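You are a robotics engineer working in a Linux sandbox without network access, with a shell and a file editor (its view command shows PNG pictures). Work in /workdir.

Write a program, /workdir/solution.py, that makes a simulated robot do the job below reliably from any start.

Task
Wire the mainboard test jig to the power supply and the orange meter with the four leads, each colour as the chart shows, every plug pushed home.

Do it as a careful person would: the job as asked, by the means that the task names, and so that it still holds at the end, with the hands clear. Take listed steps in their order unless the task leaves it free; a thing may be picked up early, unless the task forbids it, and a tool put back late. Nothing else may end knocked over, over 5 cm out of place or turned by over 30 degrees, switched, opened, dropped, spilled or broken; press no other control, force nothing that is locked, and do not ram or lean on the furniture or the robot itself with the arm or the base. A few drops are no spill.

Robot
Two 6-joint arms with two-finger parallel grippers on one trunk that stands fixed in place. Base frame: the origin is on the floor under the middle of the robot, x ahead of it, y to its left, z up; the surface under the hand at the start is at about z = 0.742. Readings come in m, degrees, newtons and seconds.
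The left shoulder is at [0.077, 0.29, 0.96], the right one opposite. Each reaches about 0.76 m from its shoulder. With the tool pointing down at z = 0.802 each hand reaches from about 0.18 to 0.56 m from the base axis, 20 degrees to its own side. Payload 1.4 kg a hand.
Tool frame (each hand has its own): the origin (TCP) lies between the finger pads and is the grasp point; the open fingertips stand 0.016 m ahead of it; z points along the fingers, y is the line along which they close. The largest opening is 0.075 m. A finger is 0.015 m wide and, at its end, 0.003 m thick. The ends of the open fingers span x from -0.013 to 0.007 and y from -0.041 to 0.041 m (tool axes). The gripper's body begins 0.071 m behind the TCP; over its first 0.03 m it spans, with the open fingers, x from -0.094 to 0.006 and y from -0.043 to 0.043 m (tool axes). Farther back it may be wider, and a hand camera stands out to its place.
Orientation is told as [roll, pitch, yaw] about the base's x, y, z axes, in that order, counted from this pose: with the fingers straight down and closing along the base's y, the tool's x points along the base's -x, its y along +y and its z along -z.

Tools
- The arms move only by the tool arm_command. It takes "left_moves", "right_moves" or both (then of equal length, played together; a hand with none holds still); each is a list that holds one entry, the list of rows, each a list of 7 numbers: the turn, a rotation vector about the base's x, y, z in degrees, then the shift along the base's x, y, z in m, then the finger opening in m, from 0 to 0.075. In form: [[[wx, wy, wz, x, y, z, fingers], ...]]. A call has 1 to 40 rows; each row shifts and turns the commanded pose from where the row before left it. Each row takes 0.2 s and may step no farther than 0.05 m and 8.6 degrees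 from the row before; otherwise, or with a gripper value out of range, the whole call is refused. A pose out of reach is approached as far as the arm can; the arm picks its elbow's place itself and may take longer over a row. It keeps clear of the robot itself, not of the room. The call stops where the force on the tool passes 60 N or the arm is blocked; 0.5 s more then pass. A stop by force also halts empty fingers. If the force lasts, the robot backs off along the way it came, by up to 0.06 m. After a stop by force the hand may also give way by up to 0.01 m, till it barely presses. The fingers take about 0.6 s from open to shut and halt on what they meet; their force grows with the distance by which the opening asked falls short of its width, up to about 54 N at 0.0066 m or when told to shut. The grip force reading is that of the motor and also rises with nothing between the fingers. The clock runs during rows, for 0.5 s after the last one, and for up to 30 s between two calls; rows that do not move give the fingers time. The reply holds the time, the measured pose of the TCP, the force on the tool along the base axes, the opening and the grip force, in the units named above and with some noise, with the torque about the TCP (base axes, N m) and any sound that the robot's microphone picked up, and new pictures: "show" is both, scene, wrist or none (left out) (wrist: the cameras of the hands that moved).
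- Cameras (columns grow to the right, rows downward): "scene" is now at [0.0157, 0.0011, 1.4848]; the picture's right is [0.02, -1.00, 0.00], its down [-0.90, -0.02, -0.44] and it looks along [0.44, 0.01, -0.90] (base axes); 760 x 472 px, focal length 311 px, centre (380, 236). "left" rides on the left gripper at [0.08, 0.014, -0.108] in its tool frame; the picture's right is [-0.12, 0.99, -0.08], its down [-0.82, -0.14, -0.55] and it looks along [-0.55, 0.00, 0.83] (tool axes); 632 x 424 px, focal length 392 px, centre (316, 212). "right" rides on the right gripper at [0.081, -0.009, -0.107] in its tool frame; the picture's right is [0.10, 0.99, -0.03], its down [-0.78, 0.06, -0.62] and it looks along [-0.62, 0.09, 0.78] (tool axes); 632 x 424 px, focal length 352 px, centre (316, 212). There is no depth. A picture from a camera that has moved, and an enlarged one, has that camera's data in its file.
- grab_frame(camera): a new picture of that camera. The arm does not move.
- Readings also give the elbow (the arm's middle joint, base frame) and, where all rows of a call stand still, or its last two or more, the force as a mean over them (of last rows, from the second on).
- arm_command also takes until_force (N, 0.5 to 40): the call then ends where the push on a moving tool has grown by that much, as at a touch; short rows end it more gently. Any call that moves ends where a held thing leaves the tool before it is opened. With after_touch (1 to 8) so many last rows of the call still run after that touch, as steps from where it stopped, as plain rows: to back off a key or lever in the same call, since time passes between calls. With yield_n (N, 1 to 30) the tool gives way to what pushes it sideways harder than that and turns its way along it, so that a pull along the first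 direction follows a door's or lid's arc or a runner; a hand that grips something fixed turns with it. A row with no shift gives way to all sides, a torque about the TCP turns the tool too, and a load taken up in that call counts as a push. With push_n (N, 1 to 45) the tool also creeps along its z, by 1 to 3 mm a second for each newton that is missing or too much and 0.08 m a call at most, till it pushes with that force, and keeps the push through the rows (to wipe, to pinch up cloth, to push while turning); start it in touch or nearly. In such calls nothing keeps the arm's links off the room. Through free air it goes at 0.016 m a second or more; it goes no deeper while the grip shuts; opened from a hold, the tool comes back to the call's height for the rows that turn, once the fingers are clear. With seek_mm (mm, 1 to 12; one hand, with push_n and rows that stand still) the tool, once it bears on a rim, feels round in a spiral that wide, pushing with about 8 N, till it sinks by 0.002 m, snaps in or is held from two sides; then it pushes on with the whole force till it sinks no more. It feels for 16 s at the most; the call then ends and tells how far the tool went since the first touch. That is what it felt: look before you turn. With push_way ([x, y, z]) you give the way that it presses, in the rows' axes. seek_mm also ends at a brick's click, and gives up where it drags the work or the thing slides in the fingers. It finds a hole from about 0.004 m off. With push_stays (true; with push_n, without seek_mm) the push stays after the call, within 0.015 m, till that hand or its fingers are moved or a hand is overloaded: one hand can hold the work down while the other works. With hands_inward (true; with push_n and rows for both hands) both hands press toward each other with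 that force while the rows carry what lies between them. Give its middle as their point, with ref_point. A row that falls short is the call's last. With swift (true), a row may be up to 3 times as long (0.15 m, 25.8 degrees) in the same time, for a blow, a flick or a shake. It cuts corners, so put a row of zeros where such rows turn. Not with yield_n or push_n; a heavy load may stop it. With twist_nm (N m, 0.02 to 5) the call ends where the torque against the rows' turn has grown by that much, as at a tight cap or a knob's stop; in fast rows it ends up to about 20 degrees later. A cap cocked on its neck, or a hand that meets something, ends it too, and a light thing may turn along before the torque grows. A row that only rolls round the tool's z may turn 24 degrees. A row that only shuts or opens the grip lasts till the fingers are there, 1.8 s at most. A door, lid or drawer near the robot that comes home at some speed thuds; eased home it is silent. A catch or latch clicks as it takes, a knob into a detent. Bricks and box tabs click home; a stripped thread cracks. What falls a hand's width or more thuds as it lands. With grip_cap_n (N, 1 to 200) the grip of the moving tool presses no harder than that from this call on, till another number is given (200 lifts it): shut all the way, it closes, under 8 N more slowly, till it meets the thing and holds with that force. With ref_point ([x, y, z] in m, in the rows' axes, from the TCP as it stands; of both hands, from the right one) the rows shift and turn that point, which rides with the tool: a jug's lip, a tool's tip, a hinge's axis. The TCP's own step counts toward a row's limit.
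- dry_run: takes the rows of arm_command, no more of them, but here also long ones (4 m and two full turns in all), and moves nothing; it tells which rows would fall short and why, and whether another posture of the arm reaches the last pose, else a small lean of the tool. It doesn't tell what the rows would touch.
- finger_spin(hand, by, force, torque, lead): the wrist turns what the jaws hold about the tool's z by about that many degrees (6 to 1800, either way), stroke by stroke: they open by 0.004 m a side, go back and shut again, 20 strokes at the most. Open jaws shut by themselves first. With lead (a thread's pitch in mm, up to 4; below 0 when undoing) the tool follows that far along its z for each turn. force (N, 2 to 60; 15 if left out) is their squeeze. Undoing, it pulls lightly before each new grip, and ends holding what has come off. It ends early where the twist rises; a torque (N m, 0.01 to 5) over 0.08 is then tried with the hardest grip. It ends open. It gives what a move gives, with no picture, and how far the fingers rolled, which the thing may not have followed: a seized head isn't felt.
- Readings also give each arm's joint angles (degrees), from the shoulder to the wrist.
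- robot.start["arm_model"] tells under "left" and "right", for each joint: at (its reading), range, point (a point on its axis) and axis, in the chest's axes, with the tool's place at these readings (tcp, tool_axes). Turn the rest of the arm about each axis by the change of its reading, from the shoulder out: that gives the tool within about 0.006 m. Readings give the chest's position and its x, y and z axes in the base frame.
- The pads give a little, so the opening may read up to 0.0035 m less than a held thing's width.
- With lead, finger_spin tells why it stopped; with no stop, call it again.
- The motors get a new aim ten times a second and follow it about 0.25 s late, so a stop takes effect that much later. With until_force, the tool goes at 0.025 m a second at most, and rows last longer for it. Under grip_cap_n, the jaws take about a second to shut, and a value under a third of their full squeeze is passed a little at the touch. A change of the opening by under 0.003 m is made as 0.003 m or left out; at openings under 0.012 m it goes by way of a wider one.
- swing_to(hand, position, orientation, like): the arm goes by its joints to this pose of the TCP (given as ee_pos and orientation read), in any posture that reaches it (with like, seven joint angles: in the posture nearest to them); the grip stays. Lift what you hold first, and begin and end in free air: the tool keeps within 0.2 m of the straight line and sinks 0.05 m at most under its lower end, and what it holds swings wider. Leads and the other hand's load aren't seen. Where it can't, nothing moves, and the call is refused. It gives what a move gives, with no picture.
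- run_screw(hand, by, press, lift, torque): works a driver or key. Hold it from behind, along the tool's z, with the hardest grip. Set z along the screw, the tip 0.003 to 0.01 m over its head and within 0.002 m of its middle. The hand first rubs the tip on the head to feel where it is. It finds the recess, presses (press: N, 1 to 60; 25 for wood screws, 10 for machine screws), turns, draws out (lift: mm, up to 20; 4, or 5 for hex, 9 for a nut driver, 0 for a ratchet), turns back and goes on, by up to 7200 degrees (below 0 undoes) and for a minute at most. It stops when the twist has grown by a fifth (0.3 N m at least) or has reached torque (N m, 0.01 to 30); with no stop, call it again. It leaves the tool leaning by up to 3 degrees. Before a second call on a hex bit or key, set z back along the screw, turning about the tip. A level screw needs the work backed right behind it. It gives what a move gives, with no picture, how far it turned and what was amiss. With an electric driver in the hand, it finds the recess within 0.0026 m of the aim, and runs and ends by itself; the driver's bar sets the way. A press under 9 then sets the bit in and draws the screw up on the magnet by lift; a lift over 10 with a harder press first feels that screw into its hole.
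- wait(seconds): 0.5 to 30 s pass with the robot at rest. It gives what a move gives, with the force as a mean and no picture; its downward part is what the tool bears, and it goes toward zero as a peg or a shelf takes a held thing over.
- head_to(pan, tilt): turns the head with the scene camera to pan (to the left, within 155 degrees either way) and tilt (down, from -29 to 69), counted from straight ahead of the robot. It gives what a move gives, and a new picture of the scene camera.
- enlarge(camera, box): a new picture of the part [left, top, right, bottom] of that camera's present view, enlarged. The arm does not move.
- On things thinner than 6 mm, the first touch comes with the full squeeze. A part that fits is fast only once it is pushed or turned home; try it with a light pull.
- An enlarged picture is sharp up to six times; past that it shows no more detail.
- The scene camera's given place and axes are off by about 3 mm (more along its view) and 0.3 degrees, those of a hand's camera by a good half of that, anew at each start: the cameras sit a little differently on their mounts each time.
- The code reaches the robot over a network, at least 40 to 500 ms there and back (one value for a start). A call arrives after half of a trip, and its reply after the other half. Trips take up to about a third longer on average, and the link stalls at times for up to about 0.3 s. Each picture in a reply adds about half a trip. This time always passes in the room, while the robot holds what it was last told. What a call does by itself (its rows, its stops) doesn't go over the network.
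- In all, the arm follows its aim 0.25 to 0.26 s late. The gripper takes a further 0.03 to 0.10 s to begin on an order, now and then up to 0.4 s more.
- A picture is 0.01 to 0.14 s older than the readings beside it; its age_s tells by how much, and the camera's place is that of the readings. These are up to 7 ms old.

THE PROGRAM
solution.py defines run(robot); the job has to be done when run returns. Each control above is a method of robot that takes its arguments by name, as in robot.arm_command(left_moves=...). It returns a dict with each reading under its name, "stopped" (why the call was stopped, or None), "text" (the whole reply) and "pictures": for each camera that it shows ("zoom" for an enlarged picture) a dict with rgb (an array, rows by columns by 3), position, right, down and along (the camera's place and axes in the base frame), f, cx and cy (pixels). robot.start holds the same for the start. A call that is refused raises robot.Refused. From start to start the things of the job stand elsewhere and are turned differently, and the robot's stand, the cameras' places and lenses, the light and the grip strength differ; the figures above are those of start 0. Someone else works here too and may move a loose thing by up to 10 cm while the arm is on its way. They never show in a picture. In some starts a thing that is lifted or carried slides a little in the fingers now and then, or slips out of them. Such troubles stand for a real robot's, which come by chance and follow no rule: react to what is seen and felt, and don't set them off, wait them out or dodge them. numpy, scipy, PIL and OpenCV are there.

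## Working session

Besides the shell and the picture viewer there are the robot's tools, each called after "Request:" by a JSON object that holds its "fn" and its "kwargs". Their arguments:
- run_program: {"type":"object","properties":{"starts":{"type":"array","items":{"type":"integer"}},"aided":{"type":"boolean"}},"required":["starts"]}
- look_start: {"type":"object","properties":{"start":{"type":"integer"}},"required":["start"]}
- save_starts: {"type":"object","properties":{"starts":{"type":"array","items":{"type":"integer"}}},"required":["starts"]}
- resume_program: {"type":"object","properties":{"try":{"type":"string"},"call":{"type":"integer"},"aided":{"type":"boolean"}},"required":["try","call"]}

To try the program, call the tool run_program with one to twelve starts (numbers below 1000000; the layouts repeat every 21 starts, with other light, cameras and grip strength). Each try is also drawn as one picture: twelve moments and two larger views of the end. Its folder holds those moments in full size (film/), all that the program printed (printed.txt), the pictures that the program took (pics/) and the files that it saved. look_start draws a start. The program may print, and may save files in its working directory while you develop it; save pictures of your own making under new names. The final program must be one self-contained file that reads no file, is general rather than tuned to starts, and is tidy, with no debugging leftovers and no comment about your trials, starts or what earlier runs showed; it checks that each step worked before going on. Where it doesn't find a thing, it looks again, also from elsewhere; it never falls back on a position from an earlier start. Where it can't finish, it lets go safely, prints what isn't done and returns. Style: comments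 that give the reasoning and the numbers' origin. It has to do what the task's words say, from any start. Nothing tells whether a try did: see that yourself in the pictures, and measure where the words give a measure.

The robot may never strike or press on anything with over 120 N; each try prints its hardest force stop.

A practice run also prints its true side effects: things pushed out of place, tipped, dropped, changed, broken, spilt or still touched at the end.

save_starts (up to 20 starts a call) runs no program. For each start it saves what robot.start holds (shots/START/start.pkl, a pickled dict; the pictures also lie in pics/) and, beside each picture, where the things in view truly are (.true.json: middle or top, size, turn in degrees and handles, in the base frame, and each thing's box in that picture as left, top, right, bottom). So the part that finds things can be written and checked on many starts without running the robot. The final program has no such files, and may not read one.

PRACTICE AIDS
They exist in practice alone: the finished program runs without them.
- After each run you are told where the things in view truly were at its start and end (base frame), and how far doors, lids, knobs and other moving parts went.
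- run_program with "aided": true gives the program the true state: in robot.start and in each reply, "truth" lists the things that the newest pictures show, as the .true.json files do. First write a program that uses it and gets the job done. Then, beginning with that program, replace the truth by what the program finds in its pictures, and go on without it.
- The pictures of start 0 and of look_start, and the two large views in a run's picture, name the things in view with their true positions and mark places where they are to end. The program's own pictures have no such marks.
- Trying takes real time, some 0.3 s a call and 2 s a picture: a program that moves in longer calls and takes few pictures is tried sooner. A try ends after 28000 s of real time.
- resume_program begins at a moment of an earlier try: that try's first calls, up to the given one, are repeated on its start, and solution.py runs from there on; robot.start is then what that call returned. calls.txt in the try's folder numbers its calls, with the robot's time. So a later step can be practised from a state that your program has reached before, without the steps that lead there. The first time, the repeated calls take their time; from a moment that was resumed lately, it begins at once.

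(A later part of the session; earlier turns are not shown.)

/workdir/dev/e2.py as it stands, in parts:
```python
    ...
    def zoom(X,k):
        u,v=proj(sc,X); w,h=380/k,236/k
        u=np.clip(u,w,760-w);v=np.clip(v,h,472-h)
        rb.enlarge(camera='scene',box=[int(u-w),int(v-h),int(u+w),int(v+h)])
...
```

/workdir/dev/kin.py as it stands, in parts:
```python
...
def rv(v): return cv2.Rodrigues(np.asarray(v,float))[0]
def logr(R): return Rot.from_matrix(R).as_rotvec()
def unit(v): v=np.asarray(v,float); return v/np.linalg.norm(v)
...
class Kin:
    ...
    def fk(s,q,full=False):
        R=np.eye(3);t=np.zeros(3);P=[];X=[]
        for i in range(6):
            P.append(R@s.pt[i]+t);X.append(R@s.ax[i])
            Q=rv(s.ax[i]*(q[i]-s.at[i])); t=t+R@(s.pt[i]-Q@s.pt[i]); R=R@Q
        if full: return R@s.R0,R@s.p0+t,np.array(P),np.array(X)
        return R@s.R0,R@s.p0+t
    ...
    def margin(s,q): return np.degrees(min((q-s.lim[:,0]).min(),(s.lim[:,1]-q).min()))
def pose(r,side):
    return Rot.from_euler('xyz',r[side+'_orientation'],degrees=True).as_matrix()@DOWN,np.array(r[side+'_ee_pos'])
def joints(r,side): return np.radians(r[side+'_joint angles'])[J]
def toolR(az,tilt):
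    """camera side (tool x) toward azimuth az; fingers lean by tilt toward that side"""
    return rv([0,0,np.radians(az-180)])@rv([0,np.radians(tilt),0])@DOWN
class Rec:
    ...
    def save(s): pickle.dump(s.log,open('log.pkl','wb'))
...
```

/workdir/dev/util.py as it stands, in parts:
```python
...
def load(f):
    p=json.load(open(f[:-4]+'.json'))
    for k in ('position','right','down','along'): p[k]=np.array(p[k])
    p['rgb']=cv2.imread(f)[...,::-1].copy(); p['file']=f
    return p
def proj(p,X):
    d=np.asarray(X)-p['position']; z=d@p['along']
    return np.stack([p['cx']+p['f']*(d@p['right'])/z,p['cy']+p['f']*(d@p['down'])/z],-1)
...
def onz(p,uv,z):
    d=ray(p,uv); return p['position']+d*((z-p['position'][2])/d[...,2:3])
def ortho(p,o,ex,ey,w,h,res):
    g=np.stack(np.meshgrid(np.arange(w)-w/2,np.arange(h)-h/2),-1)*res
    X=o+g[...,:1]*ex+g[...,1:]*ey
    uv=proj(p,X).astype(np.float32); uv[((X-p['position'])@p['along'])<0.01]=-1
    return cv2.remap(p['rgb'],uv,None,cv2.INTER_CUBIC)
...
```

View /workdir/view/a.png

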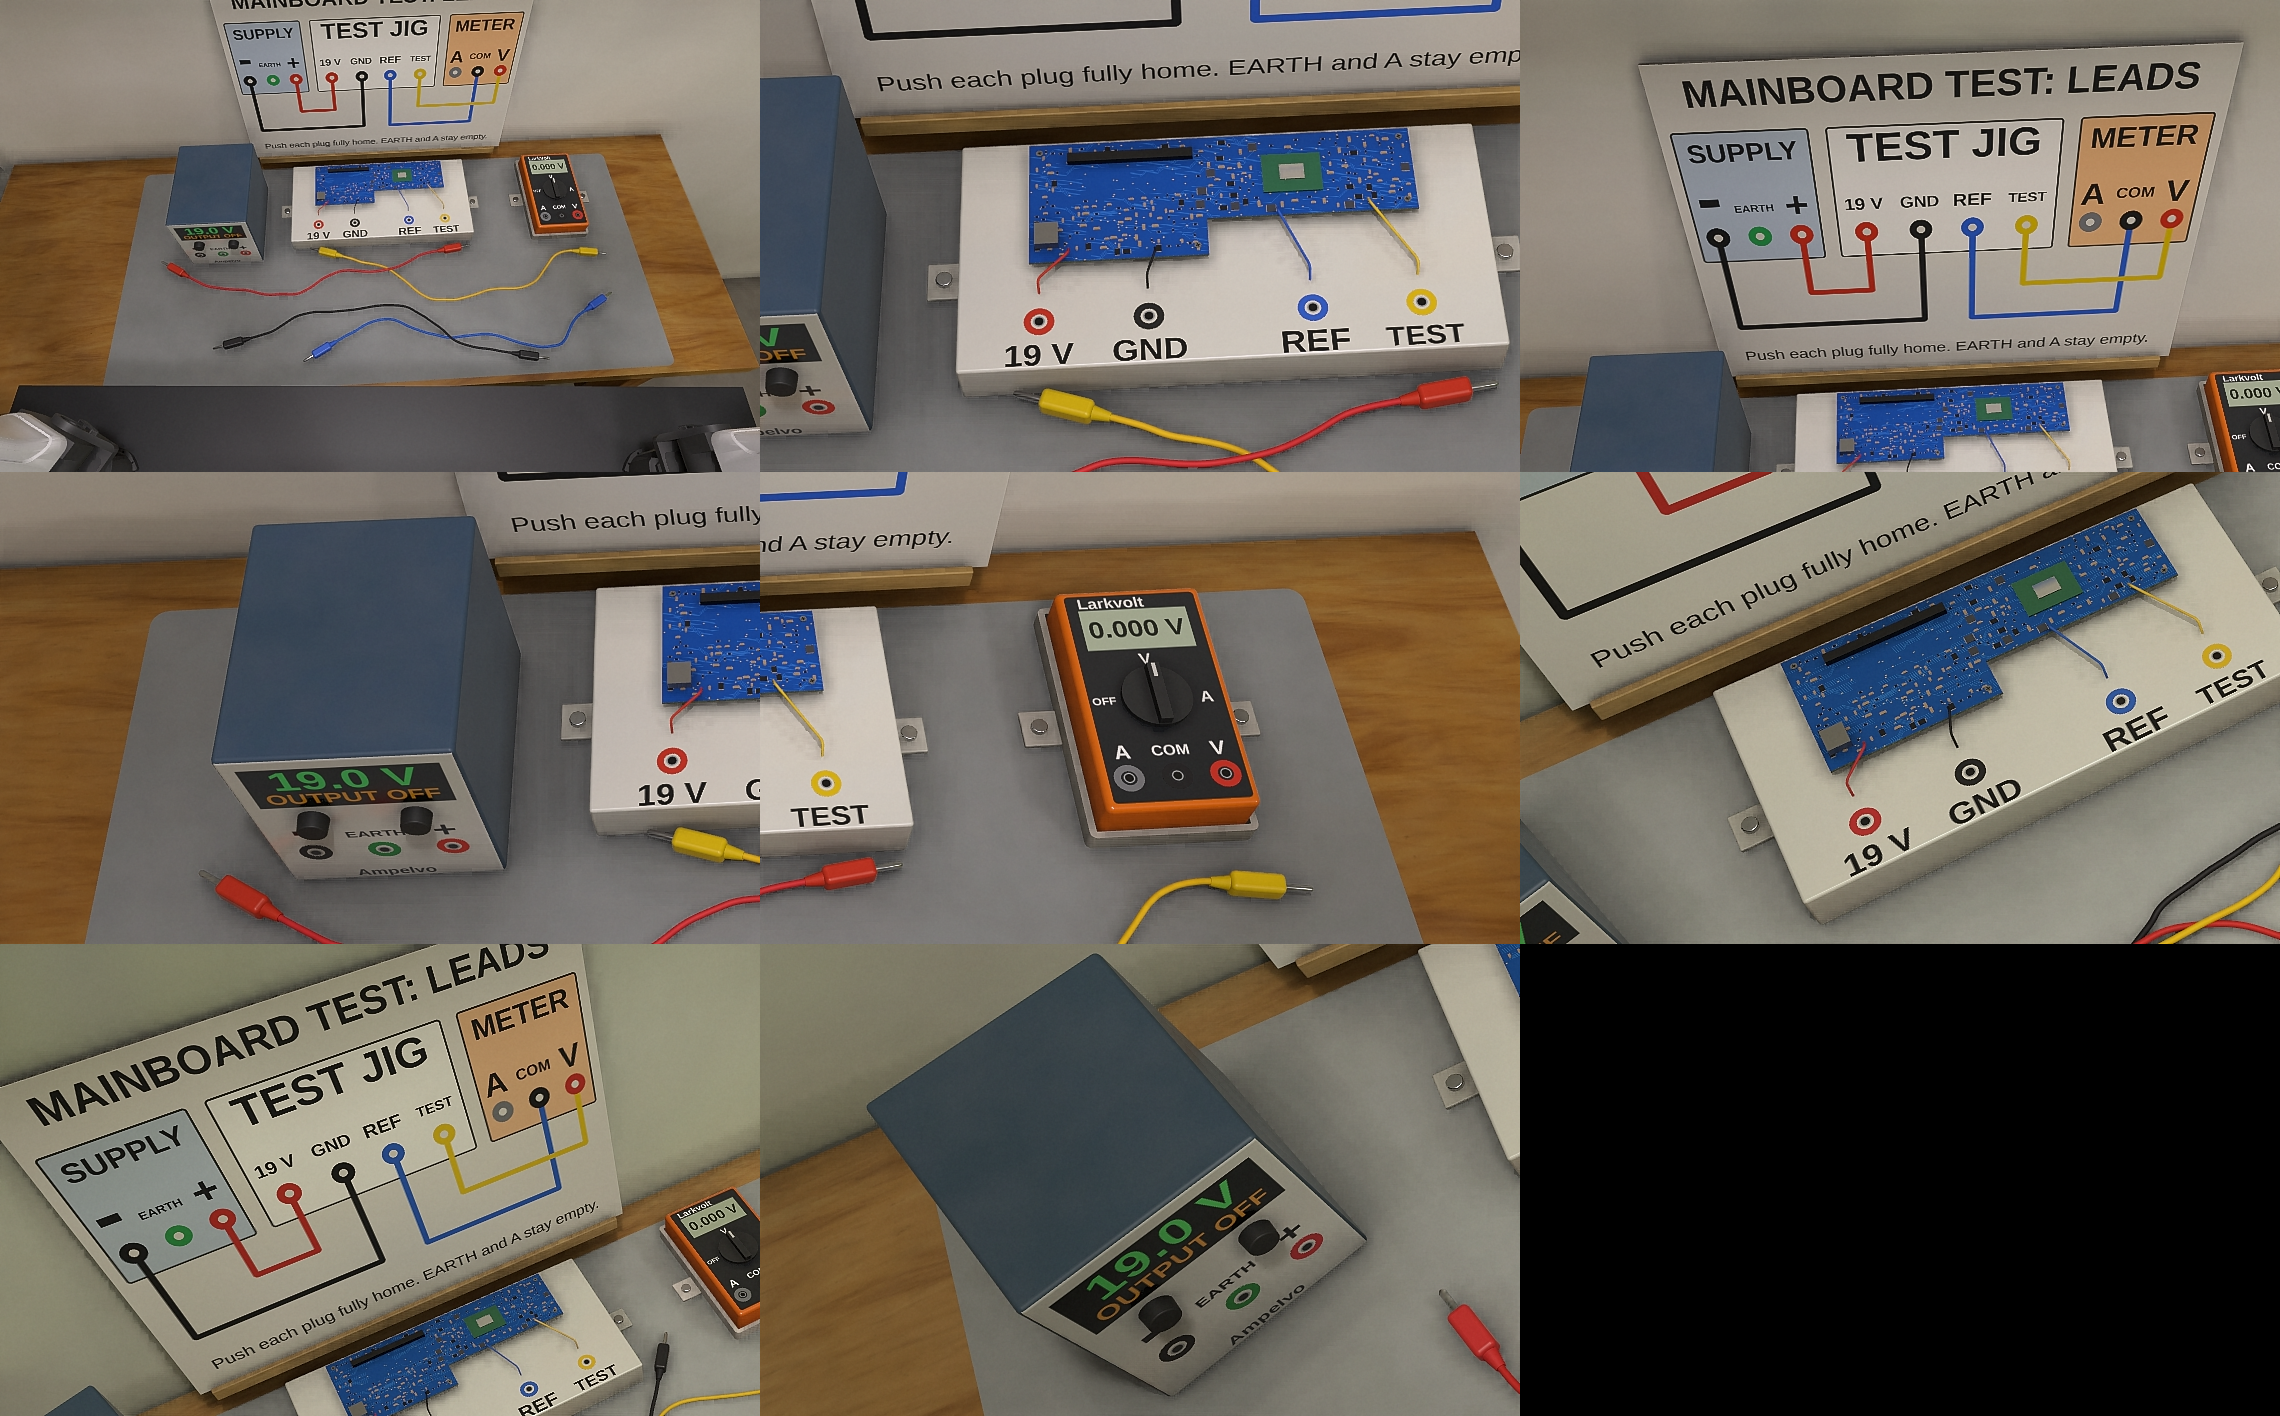

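```bash
cd /workdir && cat > dev/ba.py <<'EOF'
import sys; sys.path.insert(0,'dev')
from util import *
from kin import *
from scipy.optimize import least_squares
from scipy.sparse import lil_matrix
run=sys.argv[1]; zt=float(sys.argv[2]); r0=list(map(float,sys.argv[3:7]))
Z=[load(f) for f in sorted(glob.glob(run+'/pics/*zoom.png'))]
log=pickle.load(open(run+'/log.pkl','rb'))
zj=zt+0.028
a,b=onz(Z[1],r0[:2],zj),onz(Z[1],r0[2:],zj); ex=unit(b-a); ez=np.array([0,0,1.]); ey=np.cross(ez,ex); o=(a+b)/2
print('jig',o,np.linalg.norm(b-a))
H=[]
for side in('left','right'):
    fs=[f for f in sorted(glob.glob(run+f'/pics/*{side}.png'))]
    rs=[l[2] for l in log if side in l[2]['pictures']]
    assert len(fs)==len(rs)
    for f,r in zip(fs,rs):
        p=load(f);p['r']=r;p['side']=side;H.append(p)
gray=lambda i:cv2.cvtColor(i,cv2.COLOR_RGB2GRAY)
planes=[(Z[1],o+ey*0.04+ez*0.004,ex,-ey,620,300,0.0005),(Z[2],o+ey*0.185+ez*0.13,ex,-unit(ez+0.15*ey),600,440,0.0007)]
sift=cv2.SIFT_create(contrastThreshold=0.02)
def moved(p,x):
    R=rv(x[:3]);q=dict(p)
    for k in('right','down','along'): q[k]=R@p[k]
    q['position']=p['position']+x[3:];return q
LM=[];REF=[]
for z,oo,e1,e2,w,h,res in planes:
    im=gray(ortho(z,oo,e1,e2,w,h,res));k,d=sift.detectAndCompute(im,None);uv=np.array([x.pt for x in k])
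    X=oo+(uv[:,:1]-w/2)*res*e1+(uv[:,1:]-h/2)*res*e2
    REF.append((uv,d,len(LM),np.array([x.angle for x in k])));LM+=list(X)
LM=np.array(LM);C=Z[1]['position'];D=(LM-C)/np.linalg.norm(LM-C,axis=1)[:,None]
xs=np.zeros((len(H),6));dep=np.zeros(len(LM))
for rnd in range(3):
    obs=[]
    for i,p in enumerate(H):
        q=moved(p,xs[i])
        for (z,oo,e1,e2,w,h,res),(uv0,d0,off,an) in zip(planes,REF):
            im=gray(ortho(q,oo,e1,e2,w,h,res));k,d=sift.detectAndCompute(im,None)
            if d is None or len(k)<5: continue
            m=[a for a,b in cv2.BFMatcher().knnMatch(d,d0,2) if a.distance<0.85*b.distance and abs((k[a.queryIdx].angle-an[a.trainIdx]+180)%360-180)<25 and np.linalg.norm(k[a.queryIdx].pt-uv0[a.trainIdx])<120]
            if len(m)<10: continue
            A=np.array([k[a.queryIdx].pt for a in m]);I=np.array([a.trainIdx for a in m])
            Hm,inl=cv2.findHomography(A,uv0[I],cv2.RANSAC,14 if off==0 else 3)
            if Hm is None or inl.sum()<10: continue
            inl=inl[:,0]>0;A=A[inl];I=I[inl]
            px=proj(q,oo+(A[:,:1]-w/2)*res*e1+(A[:,1:]-h/2)*res*e2)
            obs+=[(i,j+off,*u) for j,u in zip(I,px)]
    obs=np.array(obs);pi=obs[:,0].astype(int);li=obs[:,1].astype(int);n=len(H)*6
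    def f(x):
        X=LM+D*x[n:,None];out=np.zeros((len(obs),2))
        for i,p in enumerate(H):
            s=pi==i; out[s]=proj(moved(p,x[i*6:i*6+6]),X[li[s]])-obs[s,2:]
        return np.r_[out.ravel(),x[:n]*np.tile([3,3,3,30,30,30],len(H)),x[n:]*np.where((np.arange(len(LM))<REF[1][2])&((LM-o)@ey<0.012),300,1)]
    S=lil_matrix((2*len(obs)+n+len(LM),n+len(LM)))
    for k in range(len(obs)): S[2*k:2*k+2,pi[k]*6:pi[k]*6+6]=1;S[2*k:2*k+2,n+li[k]]=1
    for k in range(n+len(LM)): S[2*len(obs)+k,k]=1
    from scipy.optimize._numdiff import approx_derivative,group_columns
    import scipy.sparse as sp,scipy.sparse.linalg as spl
    S=S.tocsr();G=group_columns(S);x=np.r_[xs.ravel(),dep]
    for it in range(25):
        r=f(x);Jm=approx_derivative(f,x,method='2-point',sparsity=(S,G));c=max(0.5,30*0.7**it) if rnd==0 else max(.5,5*.7**it)
        w=np.r_[1/(1+(r[:2*len(obs)]/c)**2),np.ones(n+len(LM))];A=Jm.T@sp.diags(w)@Jm
        x=x-spl.spsolve((A+sp.diags(A.diagonal()*1e-7+1)).tocsc(),Jm.T@(w*r))
    xs=x[:n].reshape(-1,6);dep=x[n:]
    e=np.linalg.norm(f(x)[:2*len(obs)].reshape(-1,2),axis=1);print('round',rnd,len(obs),np.median(e))
out=[]
for i,p in enumerate(H):
    R,t=pose(p['r'],p['side']);Q=rv(xs[i,:3]);tt=p['position']+xs[i,3:]+Q@(t-p['position'])
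    s=pi==i
    print(p['file'][-13:],(li[s]<REF[1][2]).sum(),(li[s]>=REF[1][2]).sum(),np.round(np.median(e[s]),2),'q',np.degrees(joints(p['r'],p['side'])),'dp',np.round((tt-t)*1e3,1),'rot',np.round(np.degrees(xs[i,:3]),1),'tool',np.round(np.degrees(R.T@xs[i,:3]),1))
    if s.sum()>40 and np.median(e[s])<0.8: out.append((p['side'],joints(p['r'],p['side']),R,t,Q@R,tt,p['r']))
pickle.dump((log[0][2],out),open(run+'/true.pkl','wb'))
X=LM+D*dep[:,None];cnt=np.bincount(li,minlength=len(LM));ok=cnt>=3;B=(X-o)@np.c_[ex,ey,ez]
ch=ok&(np.arange(len(LM))>=REF[1][2]);print('chart plane y=',np.linalg.lstsq(np.c_[B[ch,0],B[ch,2],np.ones(ch.sum())],B[ch,1],rcond=None)[0])
pc=ok&~ch&(B[:,1]>0.04);print('pcb z',np.percentile(B[pc,2],[10,50,90]))
EOF
python3 dev/ba.py runs/004_start0 0.7425 278.5 321.5 661.5 301.5 2>&1 | grep -v Warn; python3 dev/ba.py runs/004_start8 0.749 344.5 349.5 697 183.5 2>&1 | grep -v Warn
```

```text
  return _methods._mean(a, axis=axis, dtype=dtype,
  ret = ret.dtype.type(ret / rcount)
jig [ 0.4435 -0.003   0.7705] 0.2056936088182402
round 0 4190 0.19202473815103255
round 1 5249 0.20399721783339475
round 2 5345 0.205139478810793
/000_left.png 109 56 0.25 q [29.6 13.5 84.6 82.4 89.7 29.2] dp [-5.8 -8.7  3.2] rot [-1.3 -3.8  3.2] tool [ 1.3 -3.8 -3.2]
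/015_left.png 138 96 0.22 q [ 6.4 41.7 44.3 88.  70.  -7.4] dp [-2.3  2.4  4. ] rot [-0.3 -2.8  3.6] tool [-0.9 -3.8 -2.4]
/016_left.png 114 91 0.21 q [ 4.7 41.8 45.9 87.6 67.2 -7.6] dp [-2.8  0.1  4.3] rot [-0.1 -2.7  3.1] tool [-0.9 -3.6 -1.8]
/017_left.png 115 92 0.21 q [ 5.6 43.  43.6 88.2 68.6 -7.2] dp [-0.5  3.2  3.9] rot [-0.2 -2.7  3.6] tool [-0.9 -3.7 -2.3]
/018_left.png 46 117 0.23 q [-16.4   4.9 103.8  62.2  57.7  -1.1] dp [-5.2  3.8  6.5] rot [ 0.2 -2.5  2.6] tool [ 0.  -3.5 -0.9]
/020_left.png 121 131 0.22 q [18.4  5.4 96.4 64.8 92.3 34.1] dp [-3.7 -4.8  7.8] rot [-1.7 -3.9  3.2] tool [ 2.  -3.6 -3.4]
/021_left.png 0 234 0.14 q [ -8.7 -25.3 131.5  32.9  56.6  37.5] dp [-8.5  1.7 13.4] rot [-1.3 -2.6  1.9] tool [ 2.1 -2.6 -0.8]
/023_left.png 0 227 0.16 q [  7.2  -7.5 111.7  33.3  72.9  49.7] dp [-7.1 -0.4 15.6] rot [-2.2 -2.8  2.4] tool [ 2.7 -2.7 -1.9]
/024_left.png 0 0 nan q [ -0.1   1.1 104.3  49.3 101.3  80. ] dp [0. 0. 0.] rot [0. 0. 0.] tool [0. 0. 0.]
/026_left.png 60 176 0.17 q [ 22.4 -22.4 142.7  10.4  92.7  91.5] dp [-8.7 -1.8 18.7] rot [-3.4 -2.9  2.1] tool [ 3.9 -0.2 -3.1]
/027_left.png 41 108 0.17 q [ 34.6  -6.4 115.1  42.  113.6 115.4] dp [-7.7 -7.1 15.5] rot [-3.7 -3.6  2.2] tool [ 3.4  1.4 -4.2]
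/029_left.png 25 103 0.18 q [ 33.8  -8.3 117.7  41.3 114.7 115.4] dp [-7.6 -7.5 15.3] rot [-3.7 -3.6  2.1] tool [ 3.3  1.4 -4.2]
/030_left.png 23 86 0.15 q [ 33.4  -7.8 117.3  41.1 114.7 115.4] dp [-7.7 -7.  15.5] rot [-3.7 -3.7  2.1] tool [ 3.4  1.5 -4.2]
/031_left.png 15 45 0.23 q [ 26.4  -7.7 117.5  41.6 107.6 115.8] dp [-5.7 -5.6 15.8] rot [-3.1 -3.8  2.3] tool [ 3.4  1.6 -3.9]
/032_left.png 17 51 0.22 q [ 27.5  -7.5 116.9  42.7 108.4 115.7] dp [-5.1 -4.1 15.7] rot [-3.3 -3.8  2.6] tool [ 3.4  1.5 -4.3]
000_right.png 104 62 0.26 q [31.3 16.  88.2 75.5 89.7 31. ] dp [-3.8 -0.   6.9] rot [-0.7 -2.4  2.9] tool [ 0.7 -2.3 -2.9]
040_right.png 24 0 0.21 q [ 27.8  47.1  53.5  70.1  48.7 -72.4] dp [ 1.7 -3.6  3.8] rot [-0.4 -3.7  1.3] tool [ 1.8  1.4 -3.3]
042_right.png 103 22 0.18 q [ 60.5  34.1  70.2  65.8 110.1 -69.4] dp [-3.   4.9 10.9] rot [-1.  -2.1  2.2] tool [ 1.6  1.4 -2.4]
043_right.png 59 75 0.25 q [ 38.4  37.1  61.2  53.7  82.8 -39.4] dp [-1.2 -1.7  9.8] rot [-1.5 -2.7  1.7] tool [ 1.9  0.5 -3. ]
045_right.png 17 40 0.18 q [ 40.   18.6 100.4  25.4  67.3 -36. ] dp [ 0.6 -3.8  6.8] rot [-1.2 -3.4  1. ] tool [ 2.   0.6 -3.1]
046_right.png 39 104 0.18 q [ 56.3   8.9 111.9  20.9  93.8  -3.7] dp [-3.1 -2.6  7.2] rot [-1.2 -3.1  1.3] tool [ 1.8 -0.8 -2.9]
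048_right.png 168 80 0.28 q [25.4 34.5 67.3 67.6 81.3 -1.1] dp [-3.2 -2.2  7.7] rot [-1.4 -2.6  2.4] tool [ 1.9 -1.3 -3. ]
049_right.png 0 96 0.2 q [ 45.3  49.5  47.5  53.1 109.6  20. ] dp [-7.2  0.8  7.8] rot [-2.1 -1.9  1.6] tool [ 1.2 -1.3 -2.7]
051_right.png 63 217 0.21 q [ 48.   21.1  91.   35.1 104.5  28.4] dp [-6.  -1.5  7.6] rot [-1.9 -2.3  1.4] tool [ 1.1 -1.6 -2.7]
052_right.png 0 249 0.16 q [ 65.3  42.4  55.7  52.4 135.9  55.5] dp [-10.3   2.7   7.1] rot [-2.1 -1.8  1.1] tool [ 0.3 -1.8 -2.4]
054_right.png 180 99 0.26 q [35.8 54.4 38.3 79.2 94.6 65.3] dp [-5.1  2.1  7.5] rot [-1.4 -2.1  2.4] tool [-0.1 -2.3 -2.7]
055_right.png 92 234 0.23 q [ 57.3  25.2  87.7  59.2 129.8  76.1] dp [-8.   4.3  7.1] rot [-1.7 -1.5  1.9] tool [-0.4 -2.1 -2.1]
057_right.png 142 118 0.23 q [ 35.2  18.2  96.3  56.3 100.5  86.4] dp [-6.4  3.6  7.3] rot [-1.5 -2.   2.6] tool [-1.2 -2.  -2.8]
058_right.png 201 70 0.24 q [16.2 45.2 64.9 71.8 56.4 87.3] dp [-5.1  1.1  5.5] rot [-1.1 -3.   2.6] tool [-0.7 -2.  -3.5]
060_right.png 143 107 0.22 q [32.4 39.5 61.  78.5 92.9 95.3] dp [-4.9  4.5  6.9] rot [-1.1 -1.9  2.7] tool [-1.3 -1.8 -2.7]
chart plane y= [-0.0006  0.129   0.1262]
pcb z [0.0103 0.0111 0.0118]
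  return _methods._mean(a, axis=axis, dtype=dtype,
  ret = ret.dtype.type(ret / rcount)
jig [0.4384 0.1827 0.777 ] 0.20327382890316767
round 0 5087 0.19304223980181195
round 1 5410 0.2002759914483287
round 2 5349 0.1992833995130015
/000_left.png 152 84 0.19 q [-3.9 12.2 91.7 76.  90.3 -4.2] dp [-2.3 -1.3  4. ] rot [-0.3  0.4 -0.8] tool [0.3 0.4 0.8]
/014_left.png 89 0 0.19 q [ -9.   23.7  88.1  76.5  58.4 -97.6] dp [-1.3 -4.7  4.3] rot [-0.3 -0.1 -1. ] tool [ 0.5 -0.2  0.9]
/016_left.png 54 0 0.2 q [ 31.5  37.7  65.2  74.7  91.  -83.1] dp [2.1 1.9 1.7] rot [ 0.3  2.  -0.9] tool [ 1.9 -0.6  0.9]
/017_left.png 64 150 0.18 q [-10.2 -31.7 133.5  48.8  55.4 -53.9] dp [-2.1 -1.7  0.7] rot [ 0.2  0.  -0.8] tool [0.4 0.1 0.6]
/019_left.png 123 0 0.23 q [ 12.7  24.1  81.9  74.1  84.8 -53.7] dp [-1.5  0.8  2.6] rot [-0.   0.3 -0.6] tool [0.4 0.2 0.6]
/020_left.png 143 43 0.23 q [ 23.5   0.8 110.3  65.1  92.5 -44.2] dp [-0.8  1.7  1.8] rot [ 0.3  0.7 -0.7] tool [0.6 0.5 0.7]
/022_left.png 148 99 0.2 q [22.7 22.9 75.5 81.8 93.6 -5.7] dp [-1.6  0.3  2.3] rot [ 0.3  0.6 -0.8] tool [-0.   0.6  0.8]
/023_left.png 112 135 0.19 q [ 19.5 -25.8 142.8  18.5  83.2   5.8] dp [-2.8  2.7 -1.2] rot [ 1.1  0.4 -0.8] tool [-0.2  0.8  1.1]
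/025_left.png 163 198 0.24 q [ 20.3  -1.3 111.1  52.8 104.2  14.8] dp [-3.4  2.1  1.8] rot [ 0.5  0.8 -0.7] tool [-0.2  0.7  1. ]
/026_left.png 116 165 0.26 q [ 7.7 17.9 80.2 76.1 98.2 44.2] dp [-4.7 -1.   3.1] rot [ 0.1  0.7 -0.9] tool [-0.3  0.4  1. ]
/028_left.png 113 212 0.2 q [  1.3  -9.4 111.5  58.3  87.2  45.4] dp [-4.7 -1.2  1.2] rot [ 0.3  0.5 -0.9] tool [-0.4  0.4  1. ]
/029_left.png 46 210 0.18 q [ 27.   -3.6 125.3  31.6 124.3  48.8] dp [-4.   2.6  0.7] rot [ 0.9  1.  -0.7] tool [-0.5  0.4  1.4]
/031_left.png 31 53 0.21 q [-43.9  -8.1 128.5  59.3  57.4  58.4] dp [-1.9 -5.5  3.3] rot [-0.3 -0.7 -0.7] tool [0.3 0.7 0.7]
/033_left.png 123 81 0.24 q [  1.1  -0.9 114.8  45.7  81.5  93.3] dp [-5.1 -0.1  0.7] rot [ 0.3  0.4 -0.7] tool [-0.5 -0.1  0.6]
/034_left.png 0 222 0.17 q [ 40.9  10.9  93.4  68.5 140.6  92.9] dp [-4.2  2.7 -0.3] rot [ 1.2  1.1 -0.5] tool [-0.6 -0.1  1.6]
000_right.png 0 0 nan q [-15.7   6.2  99.5  74.6  90.4 -15.5] dp [0. 0. 0.] rot [0. 0. 0.] tool [0. 0. 0.]
043_right.png 56 47 0.21 q [ 50.1  48.   49.4  62.3  55.  -62.5] dp [ 2.8 -8.2 -8. ] rot [-3.   0.   0.1] tool [-1.2  2.6  0.7]
045_right.png 89 138 0.22 q [ 39.6  40.1  72.8  28.2  62.1 -28.8] dp [ 0.8 -4.9 -9.9] rot [-2.7  0.7 -0.1] tool [-0.1  2.8  0.2]
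046_right.png 23 75 0.16 q [ 59.9  55.4  40.8  42.6  79.  -19.8] dp [  3.6  -8.4 -11.3] rot [-3.1 -0.2 -0.1] tool [ 0.4  3.  -0.6]
048_right.png 51 125 0.16 q [ 68.9  31.   87.7  15.1  91.8 -14.3] dp [  7.2  -9.6 -11.6] rot [-3.3 -0.6 -0.2] tool [ 0.6  3.  -1.2]
049_right.png 31 188 0.2 q [51.  48.7 56.5 27.7 97.9 18.4] dp [ 2.5 -7.1 -9.7] rot [-3.   0.4 -0.2] tool [ 1.9  1.9 -1.4]
051_right.png 165 160 0.2 q [ 54.   54.1  39.7  59.4 102.2  30. ] dp [ 3.3 -8.9 -7. ] rot [-3.   0.1  0.1] tool [ 2.4  1.2 -1.4]
052_right.png 131 173 0.18 q [ 57.1  36.5  70.2  49.7 111.9  54.9] dp [ 4.2 -8.6 -6.9] rot [-3.1 -0.1  0.2] tool [ 2.6 -0.1 -1.8]
054_right.png 72 237 0.22 q [ 66.3  55.4  39.9  55.2 130.9  59.6] dp [ 5.6 -8.9 -7.2] rot [-3.4 -0.4  0.1] tool [ 2.2 -0.4 -2.6]
055_right.png 159 71 0.16 q [46.2 49.2 45.5 75.2 83.  75.7] dp [ 1.6 -6.6 -6.6] rot [-3.   0.1  0.5] tool [ 2.7 -1.3 -0.6]
057_right.png 159 70 0.16 q [ 58.   39.1  70.4  52.3  81.7 109. ] dp [  6.3  -8.6 -10.2] rot [-3.3 -0.5  0.1] tool [ 1.8 -2.8 -0.4]
chart plane y= [0.0029 0.1275 0.1248]
pcb z [0.0106 0.0113 0.012 ]
```

```bash
cd /workdir && cat > dev/fitm.py <<'EOF'
import sys; sys.path.insert(0,'dev')
from util import *
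from kin import *
from scipy.optimize import least_squares
for run in sys.argv[1:]:
  st,out=pickle.load(open(run+'/true.pkl','rb'))
  for side in('left','right'):
    k=Kin(st,side);D=[o for o in out if o[0]==side]
    A=[];b=[]
    for _,q,R,t,Rt,tt,r in D:
        _,p,P,X=k.fk(q,True);Jm=np.vstack([np.cross(X,t-P).T,X.T])
        ms=[(1.2,(P[1]+P[2])/2,1),(1.0,(P[2]+P[3])/2,2),(.45,P[3]*.3+P[4]*.7,3),(.4,P[5],4),(.7,p+R@[-.03,0,-.09],5)]
        tau=np.array([sum(m*9.8*np.cross(c-P[j],[0,0,-1])@X[j] for m,c,l in ms if l>=j) for j in range(6)])
        tf=Jm.T@np.r_[r[side+'_wrist_force'],r[side+'_wrist_torque']]
        E=np.eye(3);Z=0*E
        cols=dict(off=Jm,bt=np.vstack([E,Z]),br=np.vstack([np.cross(E,t-P[0]).T,E])[:,:2],tr=np.vstack([Z,R])[:,:2],tt=np.vstack([R,Z]),sag=(Jm*tau)[:,1:5],gain=Jm*(q-np.radians([20,20,90,50,90,0])),play=Jm*np.sign(tf),gplay=(Jm*np.tanh(tau/0.02))[:,3:])
        A.append(cols);b.append(np.r_[tt-t,logr(Rt@R.T)])
    W=np.tile([1e3]*3+[57.3*3]*3,len(D));b=np.concatenate(b)
    print(run,side,len(D))
    for keys in (['off'],['off','bt'],['off','bt','sag'],['off','bt','br'],['off','bt','tt','tr'],['off','bt','tt','tr','br'],['off','bt','tt','tr','br','sag'],['off','bt','tt','tr','br','gain'],['off','bt','tt','tr','br','sag','play'],['off','bt','tt','tr','br','sag','gplay']):
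        M=np.vstack([np.hstack([a[x] for x in keys]) for a in A]);x=np.linalg.lstsq(M*W[:,None],b*W,rcond=None)[0];r=((M@x-b)).reshape(-1,6)
        i=0;s=''
        for kk in keys:
            n=A[0][kk].shape[1];s+=f" {kk}{np.round(x[i:i+n]*(1e3 if kk in('bt','tt') else 57.3),2)}";i+=n
        print('  ',np.round(r[:,:3].std(0)*1e3,1),np.round(r[:,3:].std(0)*57.3,2),s)
EOF
python3 dev/fitm.py runs/004_start0 runs/004_start8
```

```text
runs/004_start0 left 14
   [1.5 5.7 6. ] [0.13 0.15 0.37]  off[ 0.57 -3.6   2.56 -2.69  0.3   3.27]
   [1.  1.6 0.6] [0.24 0.19 0.37]  off[-0.55  0.25  1.17 -5.31  0.01  2.55] bt[-21.78  -0.73  11.56]
   [0.9 1.4 0.5] [0.28 0.2  0.35]  off[-0.54 -0.14 -1.2  -4.8  -0.05  2.57] bt[-21.16  -0.88  10.26] sag[ 0.04  0.38 -0.26  0.99]
   [1.  1.6 0.7] [0.21 0.17 0.33]  off[-0.48  0.67  1.08 -5.28 -0.18  2.73] bt[-21.31   0.54  11.11] br[ 0.17 -0.46]
   [0.9 1.2 0.5] [0.19 0.15 0.37]  off[-0.39  0.11  1.07 -5.11  0.11  2.73] bt[-19.77  -0.63  10.95] tt[ 1.02  1.73 -0.49] tr[-0.02  0.08]
   [0.8 1.2 0.6] [0.06 0.16 0.31]  off[-0.53  0.97  1.09 -5.23 -0.13  2.79] bt[-19.64  -0.48  10.93] tt[0.95 2.02 0.41] tr[-0.18  0.32] br[ 0.07 -1.02]
   [0.8 1.  0.3] [0.07 0.1  0.27]  off[-0.5   0.4   0.91 -4.63 -0.35  2.86] bt[-14.7   -0.65   7.16] tt[1.62 1.38 1.39] tr[-0.11  0.27] br[-0.19 -2.25] sag[0.13 0.03 0.62 2.29]
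   [0.8 1.1 0.2] [0.06 0.08 0.24]  off[-0.47  0.95  0.55 -3.82 -0.2   3.03] bt[-15.28  -0.62   4.38] tt[1.49 1.59 0.22] tr[-0.2   0.26] br[-0.1  -1.68] gain[ 0.04  0.77  0.05 -0.54 -0.64 -0.19]
   [0.7 0.8 0.3] [0.16 0.09 0.23]  off[-0.31  0.27  0.16 -4.46 -0.28  3.02] bt[-15.64   0.54   6.33] tt[1.33 0.94 0.54] tr[-0.08  0.18] br[-0.08 -1.75] sag[0.11 0.12 0.44 1.93] play[-0.11 -0.03  0.02 -0.05  0.19  0.07]
   [0.7 1.  0.3] [0.09 0.1  0.27]  off[-0.58  0.4   0.89 -3.21 -0.31  2.8 ] bt[-15.26  -1.14   6.91] tt[1.52 1.03 1.34] tr[0.02 0.32] br[-0.17 -2.14] sag[0.12 0.01 0.81 2.04] gplay[-1.46  0.1   0.  ]
runs/004_start0 right 14
   [2.1 3.1 2. ] [0.29 0.28 0.11]  off[ 1.2  -1.35  0.52  0.03  1.92 -1.83]
   [2.  2.7 1.8] [0.15 0.19 0.1 ]  off[ 0.38 -0.09  0.74 -1.62  1.77 -2.52] bt[-8.43  1.3   9.3 ]
   [1.8 2.  1.3] [0.21 0.25 0.09]  off[ 0.14 -0.76 -3.9  -1.27  1.82 -2.75] bt[-8.88  3.77  6.28] sag[0.02 0.81 0.25 1.46]
   [1.9 2.7 0.9] [0.13 0.16 0.19]  off[ 0.4   0.11  0.54 -1.54  1.11 -2.25] bt[-7.28 -0.84  9.16] br[-0.62 -0.68]
   [0.5 0.5 0.8] [0.14 0.2  0.11]  off[ 0.15 -0.26  0.51 -1.24  1.85 -2.74] bt[-6.18  4.71  1.54] tt[ 2.44 -0.32 -7.25] tr[-0.06 -0.03]
   [0.5 0.4 0.5] [0.14 0.17 0.11]  off[ 0.24 -0.24  0.44 -1.33  1.55 -2.53] bt[-5.78  2.95  2.69] tt[ 2.45 -0.59 -6.43] tr[-0.03  0.04] br[-0.39 -0.23]
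   [0.5 0.4 0.5] [0.08 0.11 0.1 ]  off[ 0.26 -0.46  1.83 -1.14  1.49 -2.48] bt[-4.18  3.99  0.34] tt[ 2.45 -0.71 -5.67] tr[ 0.03 -0.  ] br[ 0.04 -0.78] sag[ 0.05 -0.25  0.52  0.86]
   [0.5 0.4 0.5] [0.07 0.11 0.1 ]  off[ 0.22 -0.31  0.37 -0.63  1.54 -2.47] bt[-4.04  4.54 -1.06] tt[ 2.17 -0.69 -5.83] tr[ 0.01 -0.04] br[ 0.01 -0.69] gain[ 0.06  0.32 -0.11 -0.41 -0.48 -0.08]
   [0.4 0.3 0.3] [0.08 0.1  0.1 ]  off[ 0.28 -0.47  2.18 -1.14  1.54 -2.47] bt[-4.37  3.77  0.46] tt[ 2.52 -0.61 -5.53] tr[0.02 0.01] br[ 0.11 -0.8 ] sag[ 0.06 -0.33  0.55  0.88] play[ 0.04 -0.05 -0.01 -0.02 -0.01 -0.03]
   [0.5 0.3 0.5] [0.07 0.1  0.1 ]  off[ 0.25 -0.46  1.91 -9.41  1.49 -2.49] bt[-3.97  4.26  0.09] tt[ 2.47 -0.7  -5.7 ] tr[0.02 0.  ] br[ 0.1  -0.86] sag[ 0.05 -0.26  0.47  0.74] gplay[8.31 0.06 0.15]
runs/004_start8 left 15
   [1.5 1.5 0.8] [0.13 0.39 0.14]  off[-0.03 -0.2  -0.23  1.05 -0.26 -1.01]
   [1.2 1.  0.8] [0.1  0.38 0.16]  off[-0.41 -0.51  1.3  -0.09 -0.3  -1.33] bt[ 1.93 -2.78  5.35]
   [1.  1.  0.7] [0.16 0.32 0.15]  off[-0.34 -1.42 -0.14  0.32 -0.24 -1.23] bt[ 2.98 -2.74  3.13] sag[ 0.1   0.23  0.28 -0.05]
   [1.2 0.9 0.5] [0.07 0.35 0.16]  off[-0.37 -0.32  1.49 -0.2  -0.63 -1.18] bt[ 2.8  -1.38  5.45] br[ 0.42 -0.41]
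   [0.9 1.1 0.8] [0.14 0.34 0.14]  off[-0.35 -0.43  0.96  0.26 -0.26 -1.23] bt[ 2.16 -2.97  3.69] tt[ 0.16  0.79 -0.75] tr[ 0.08 -0.15]
   [0.8 1.  0.4] [0.12 0.3  0.16]  off[-0.29 -0.3   1.09  0.26 -0.65 -1.02] bt[ 3.04 -1.38  3.31] tt[-0.15  1.07 -0.72] tr[ 0.11 -0.14] br[ 0.51 -0.41]
   [0.7 0.9 0.3] [0.12 0.27 0.15]  off[-0.23 -0.82  1.8   0.57 -0.58 -0.97] bt[ 4.8  -1.5   1.19] tt[-0.18  0.91 -0.5 ] tr[ 0.1  -0.14] br[ 0.39 -0.74] sag[ 0.07 -0.15  0.53  0.56]
   [0.7 0.8 0.3] [0.12 0.27 0.13]  off[-0.33 -0.18  0.73  1.09 -0.56 -1.02] bt[ 4.09 -1.83 -0.49] tt[-0.57  0.96 -1.46] tr[ 0.15 -0.2 ] br[ 0.39 -0.74] gain[-0.33  0.19 -0.3  -0.61 -0.37  0.1 ]
   [0.7 0.9 0.3] [0.12 0.27 0.12]  off[-0.18 -0.62  2.09  0.54 -0.6  -0.95] bt[ 4.21 -1.27  1.25] tt[-0.1   0.96 -0.53] tr[ 0.12 -0.15] br[ 0.42 -0.71] sag[ 0.06 -0.23  0.58  0.54] play[ 0.08  0.02 -0.06  0.06 -0.   -0.05]
   [0.6 0.9 0.3] [0.11 0.28 0.15]  off[-0.22 -0.85  1.84  0.72 -0.59 -0.97] bt[ 4.8  -1.44  0.74] tt[-0.11  0.99 -0.53] tr[ 0.09 -0.12] br[ 0.4  -0.72] sag[ 0.07 -0.18  0.6   0.35] gplay[-0.1   0.05  0.01]
runs/004_start8 right 10
   [1.5 1.7 1.1] [0.24 0.22 0.19]  off[-0.29  1.27 -1.16  2.28  1.45 -1.05]
   [1.  0.7 0.9] [0.15 0.12 0.19]  off[ 0.6  -0.75  0.47  2.85  1.79 -0.39] bt[11.15  1.55 -7.84]
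   [0.8 0.5 0.8] [0.17 0.1  0.18]  off[ 0.59 -2.73  1.67  3.17  1.78 -0.41] bt[ 12.7    4.11 -15.71] sag[ 0.09 -0.23  0.88  0.5 ]
   [1.  0.6 0.4] [0.09 0.14 0.08]  off[ 0.5  -0.24  0.33  2.8   1.18 -0.13] bt[11.73  0.68 -7.31] br[-0.14 -0.79]
   [0.6 0.6 0.8] [0.12 0.1  0.14]  off[ 0.22 -0.85  0.31  3.22  1.75 -0.75] bt[ 9.18  3.77 -9.67] tt[ 0.02  1.48 -0.63] tr[-0.27 -0.1 ]
   [0.6 0.6 0.4] [0.09 0.11 0.08]  off[ 0.24 -0.57  0.26  3.08  1.3  -0.46] bt[10.1   2.35 -8.64] tt[ 0.12  1.17 -0.3 ] tr[-0.2  -0.04] br[-0.21 -0.54]
   [0.5 0.4 0.3] [0.1  0.06 0.09]  off[ 0.28 -2.4   2.43  3.27  1.22 -0.43] bt[ 12.12   4.64 -15.3 ] tt[-0.07  0.95  0.08] tr[-0.09 -0.16] br[ 0.01 -0.67] sag[ 0.1  -0.36  0.85  0.69]
   [0.4 0.3 0.3] [0.05 0.03 0.07]  off[ 0.64  0.31 -0.05  2.82  1.21 -0.42] bt[ 9.92  1.06 -5.77] tt[-0.26  0.93  0.46] tr[-0.1  -0.23] br[ 0.11 -0.78] gain[-0.56 -0.36 -0.5  -0.6  -0.54  0.04]
   [0.5 0.4 0.2] [0.11 0.07 0.07]  off[ 0.27 -2.77  2.64  3.27  1.18 -0.38] bt[ 12.39   4.7  -15.86] tt[-0.06  0.92  0.07] tr[-0.07 -0.16] br[-0.02 -0.71] sag[ 0.12 -0.4   0.93  0.69] play[-0.01 -0.03 -0.02  0.02 -0.02  0.05]
   [0.4 0.3 0.3] [0.1  0.08 0.09]  off[ 0.27 -2.49  2.4   1.66  1.23 -0.47] bt[ 12.03   4.79 -15.56] tt[-0.16  0.99  0.01] tr[-0.1  -0.18] br[-0.03 -0.61] sag[ 0.1  -0.36  0.85  1.18] gplay[ 1.66 -0.1  -0.07]
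```

```bash
cd /workdir && cat > dev/arm2.py <<'EOF'
def truefk(k,c,q):
    R,p,P,X=k.fk(q,True)
    ms=[(1.2,(P[1]+P[2])/2,1),(1.0,(P[2]+P[3])/2,2),(.45,P[3]*.3+P[4]*.7,3),(.4,P[5],4),(.7,p+R@[-.03,0,-.09],5)]
    tau=np.array([sum(m*9.8*np.cross(cc-P[j],[0,0,-1])@X[j] for m,cc,l in ms if l>=j) for j in range(1,5)])
    qq=q+c[:6]; qq[1:5]+=tau*c[11:15]
    R,p=k.fk(qq); B=rv([c[9],c[10],0])
    return B@R,P[0]+B@(p-P[0])+c[6:9]
class Arm2:
    def __init__(s,rb,side,c):
        s.rb=rb;s.side=side;s.k=Kin(rb.start,side);s.c=np.array(c);s.g=rb.start[side+'_grip_width'];s.sync()
    def qm(s): return s.k.ik(*pose(s.rb.last,s.side),joints(s.rb.last,s.side))[0]
    def sync(s): s.q=s.qm()
    def now(s): return truefk(s.k,s.c,s.qm())
    def ik(s,R,p,q):
        for i in range(4):
            Rn,pn=s.k.fk(q);Rt,pt=truefk(s.k,s.c,q)
            q,e=s.k.ik(R@Rt.T@Rn,p-pt+pn,q)
        assert e<1e-3 and s.k.margin(q)>0,(np.degrees(q),e)
        return q
    def send(s,qs,g=None,hold=0,**kw):
        if g is not None: s.g=g
        rows=[];R0,p0=s.k.fk(s.q)
        for q in qs:
            R1,p1=s.k.fk(q);rows.append([*map(float,np.degrees(logr(R1@R0.T))),*map(float,p1-p0),s.g]);R0,p0=R1,p1;s.q=q
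        rows+=[[0]*6+[s.g]]*hold
        while rows:
            r=s.rb.arm_command(**{s.side+'_moves':[rows[:40]]},**kw); rows=rows[40:]
            ex=[l for l in r['text'].split('\n') if not l.startswith(('time','left_','right_','chest','head')) and 'joints allow' not in l]
            if ex: print('   !!',ex)
            if r['stopped'] or 'push_n' in kw: s.sync(); break
        return r
    def line(s,R,p,step=0.03,**kw):
        R0,p0=truefk(s.k,s.c,s.q);p=np.array(p);w=logr(R@R0.T)
        n=int(max(1,np.ceil(np.linalg.norm(w)/0.12),np.ceil(np.linalg.norm(p-p0)/step)));q=s.q;qs=[]
        for i in range(1,n+1): q=s.ik(rv(w*i/n)@R0,p0+(p-p0)*i/n,q);qs.append(q)
        return s.send(qs,**kw)
    def joint(s,q,**kw):
        n=int(np.abs(q-s.q).max()/0.07)+1
        return s.send([s.q+(q-s.q)*i/n for i in range(1,n+1)],**kw)
    def jac(s,q):
        _,p,P,X=s.k.fk(q,True);return np.vstack([np.cross(X,p-P).T,X.T])
    def rep(s,tag=''):
        r=s.rb.last;q=s.qm();R,p=s.now();Rc,pc=truefk(s.k,s.c,s.q)
        tau=s.jac(q).T@np.r_[r[s.side+'_wrist_force'],r[s.side+'_wrist_torque']]
        print(len(s.rb.log)-1,tag,'t',r['time'],'p',np.round(p*1e3,1),'tilt',round(np.degrees(np.arcsin(R[2,0])),1),'err',np.round((p-pc)*1e3,1),'F',r[s.side+'_wrist_force'],'dq',np.round(np.degrees(q-s.q),2),'tau',np.round(tau,2),'g',r[s.side+'_grip_width'],r[s.side+'_grip_force'])
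EOF
cat > dev/fitc.py <<'EOF'
import sys; sys.path.insert(0,'dev')
from util import *
from kin import *
exec(open('dev/arm2.py').read())
from scipy.optimize import least_squares
st,out=pickle.load(open(sys.argv[1]+'/true.pkl','rb'));C={}
for side in('left','right'):
    k=Kin(st,side);D=[o for o in out if o[0]==side]
    sg=np.r_[[.01]*3,[.05]*3,[.015]*3,[.01]*2,.002,.004,.01,.02,[.003]*3,[.003]*3]
    def f(c):
        r=[]
        for _,q,R,t,Rt,tt,_r in D:
            q=k.ik(R,t,q)[0];Rm,pm=truefk(k,c,q);r+=[*(pm+Rm@c[15:18]-tt)/.0007,*logr(Rm@rv(c[18:21])@Rt.T)/.003]
        return np.r_[r,c/sg]
    c=least_squares(f,np.zeros(21)).x;C[side]=[round(float(v),5) for v in c]
print('CAL=',C)
EOF
python3 dev/fitc.py runs/004_start0 > dev/cal0.py; cat dev/cal0.py
cat > dev/e3.py <<'EOF'
def run(robot):
    np.set_printoptions(precision=4,suppress=True,linewidth=250)
    rb=Rec(robot); L=Arm2(rb,'left',CAL['left']); A=Arm2(rb,'right',CAL['right'])
    L.joint(np.radians([-20,-25,125,60,90,0]))
    A.line(toolR(180,0),[0.27,-0.39,0.85],g=0)
    A.line(toolR(180,0),[0.27,-0.39,0.77]);A.rep()
    for z in np.arange(0.766,0.738,-0.003):
        A.line(toolR(180,0),[0.27,-0.39,z],hold=2);A.rep()
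    A.line(toolR(180,0),[0.27,-0.39,0.82])
    A.line(toolR(-90,48),[0.30,-0.50,0.82]);A.rep()
    for z in np.arange(0.78,0.755,-0.003):
        A.line(toolR(-90,48),[0.30,-0.50,z],hold=2);A.rep()
    A.line(toolR(-90,48),[0.30,-0.50,0.84])
    A.line(toolR(165,-70),[0.46,-0.44,0.84]);A.rep()
    for z in np.arange(0.815,0.785,-0.003):
        A.line(toolR(165,-70),[0.46,-0.44,z],hold=2);A.rep()
    A.line(toolR(165,-40),[0.44,-0.4,0.9]);A.rep()
    A.line(toolR(180,0),[0.33,-0.2,0.85],g=0.012);A.rep()
    L.line(toolR(90,-45),[0.36,0.07,0.97],hold=2,show='wrist');L.rep()
    rb.enlarge(camera='left',box=[158,30,474,242])
    L.line(toolR(90,-60),[0.36,0.07,0.99],hold=2,show='wrist');L.rep()
    rb.enlarge(camera='left',box=[158,30,474,242])
    A.line(toolR(270,0),[0.36,-0.22,0.85],g=0.012);A.rep()
    rb.enlarge(camera='left',box=[120,0,515,265])
    A.line(toolR(270,0),[0.36,-0.22,0.85],g=0.075,hold=3);A.rep()
    rb.enlarge(camera='left',box=[120,0,515,265])
    rb.save()
    print(' '*3000)
EOF
cat dev/kin.py dev/arm2.py dev/cal0.py dev/e3.py > solution.py
```

```text
CAL= {'left': [-0.00458, 0.00233, 0.00542, -0.07721, -0.00421, 0.05374, -0.01541, 0.00113, 0.00622, 0.00218, -0.02521, 0.00168, 0.00141, 0.00609, 0.02396, 0.0017, 0.00146, 0.00013, -0.00143, 0.00187, -0.00026], 'right': [0.00438, -0.00389, 0.00586, -0.02003, 0.02723, -0.04402, -0.00496, 0.00359, 0.00139, 0.00134, -0.01165, 0.0006, -0.0001, 0.00649, 0.01415, 0.00254, -0.0006, -0.0051, 0.00034, -0.00017, -0.00013]}
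```

Request:
{"fn": "run_program", "kwargs": {"starts": [0], "aided": true}}

```text
start 0: the program ran to its end; ended at 69 s after 46 calls; force stops 10, the hardest at 100 N; side effects: none; picture: runs/005_start0/film.png
truly, at the start (base frame, m): red patch lead middle [0.354, 0.104, 0.746]; red banana plug middle [0.37, 0.329, 0.748], turned -29.0 degrees; red banana plug middle [0.407, -0.123, 0.748], turned 12.0 degrees; yellow patch lead middle [0.354, -0.127, 0.746]; yellow banana plug middle [0.399, 0.093, 0.748], turned -15.0 degrees; yellow banana plug middle [0.399, -0.341, 0.748], turned -5.0 degrees; black patch lead middle [0.28, 0.0, 0.746]; black banana plug middle [0.246, 0.223, 0.748], turned 17.0 degrees; black banana plug middle [0.23, -0.222, 0.748], turned -9.0 degrees; blue patch lead middle [0.266, -0.128, 0.745]; blue banana plug middle [0.234, 0.092, 0.748], turned 33.0 degrees; blue banana plug middle [0.318, -0.337, 0.748], turned 33.0 degrees; small power supply middle [0.447, 0.247, 0.806], turned -87.0 degrees; orange meter middle [0.504, -0.289, 0.76], turned -86.0 degrees
truly, at the end (base frame, m): red patch lead middle [0.354, 0.104, 0.746]; red banana plug middle [0.37, 0.329, 0.748], turned -29.0 degrees; red banana plug middle [0.407, -0.123, 0.748], turned 12.0 degrees; yellow patch lead middle [0.354, -0.127, 0.746]; yellow banana plug middle [0.399, 0.093, 0.748], turned -15.0 degrees; yellow banana plug middle [0.399, -0.341, 0.748], turned -5.0 degrees; black patch lead middle [0.28, 0.0, 0.746]; black banana plug middle [0.246, 0.223, 0.748], turned 17.0 degrees; black banana plug middle [0.23, -0.222, 0.748], turned -9.0 degrees; blue patch lead middle [0.266, -0.128, 0.745]; blue banana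 plug middle [0.234, 0.092, 0.748], turned 33.0 degrees; blue banana plug middle [0.318, -0.337, 0.748], turned 33.0 degrees; orange meter middle [0.504, -0.289, 0.76], turned -86.0 degrees; small power supply middle [0.447, 0.247, 0.806], turned -87.0 degrees
```

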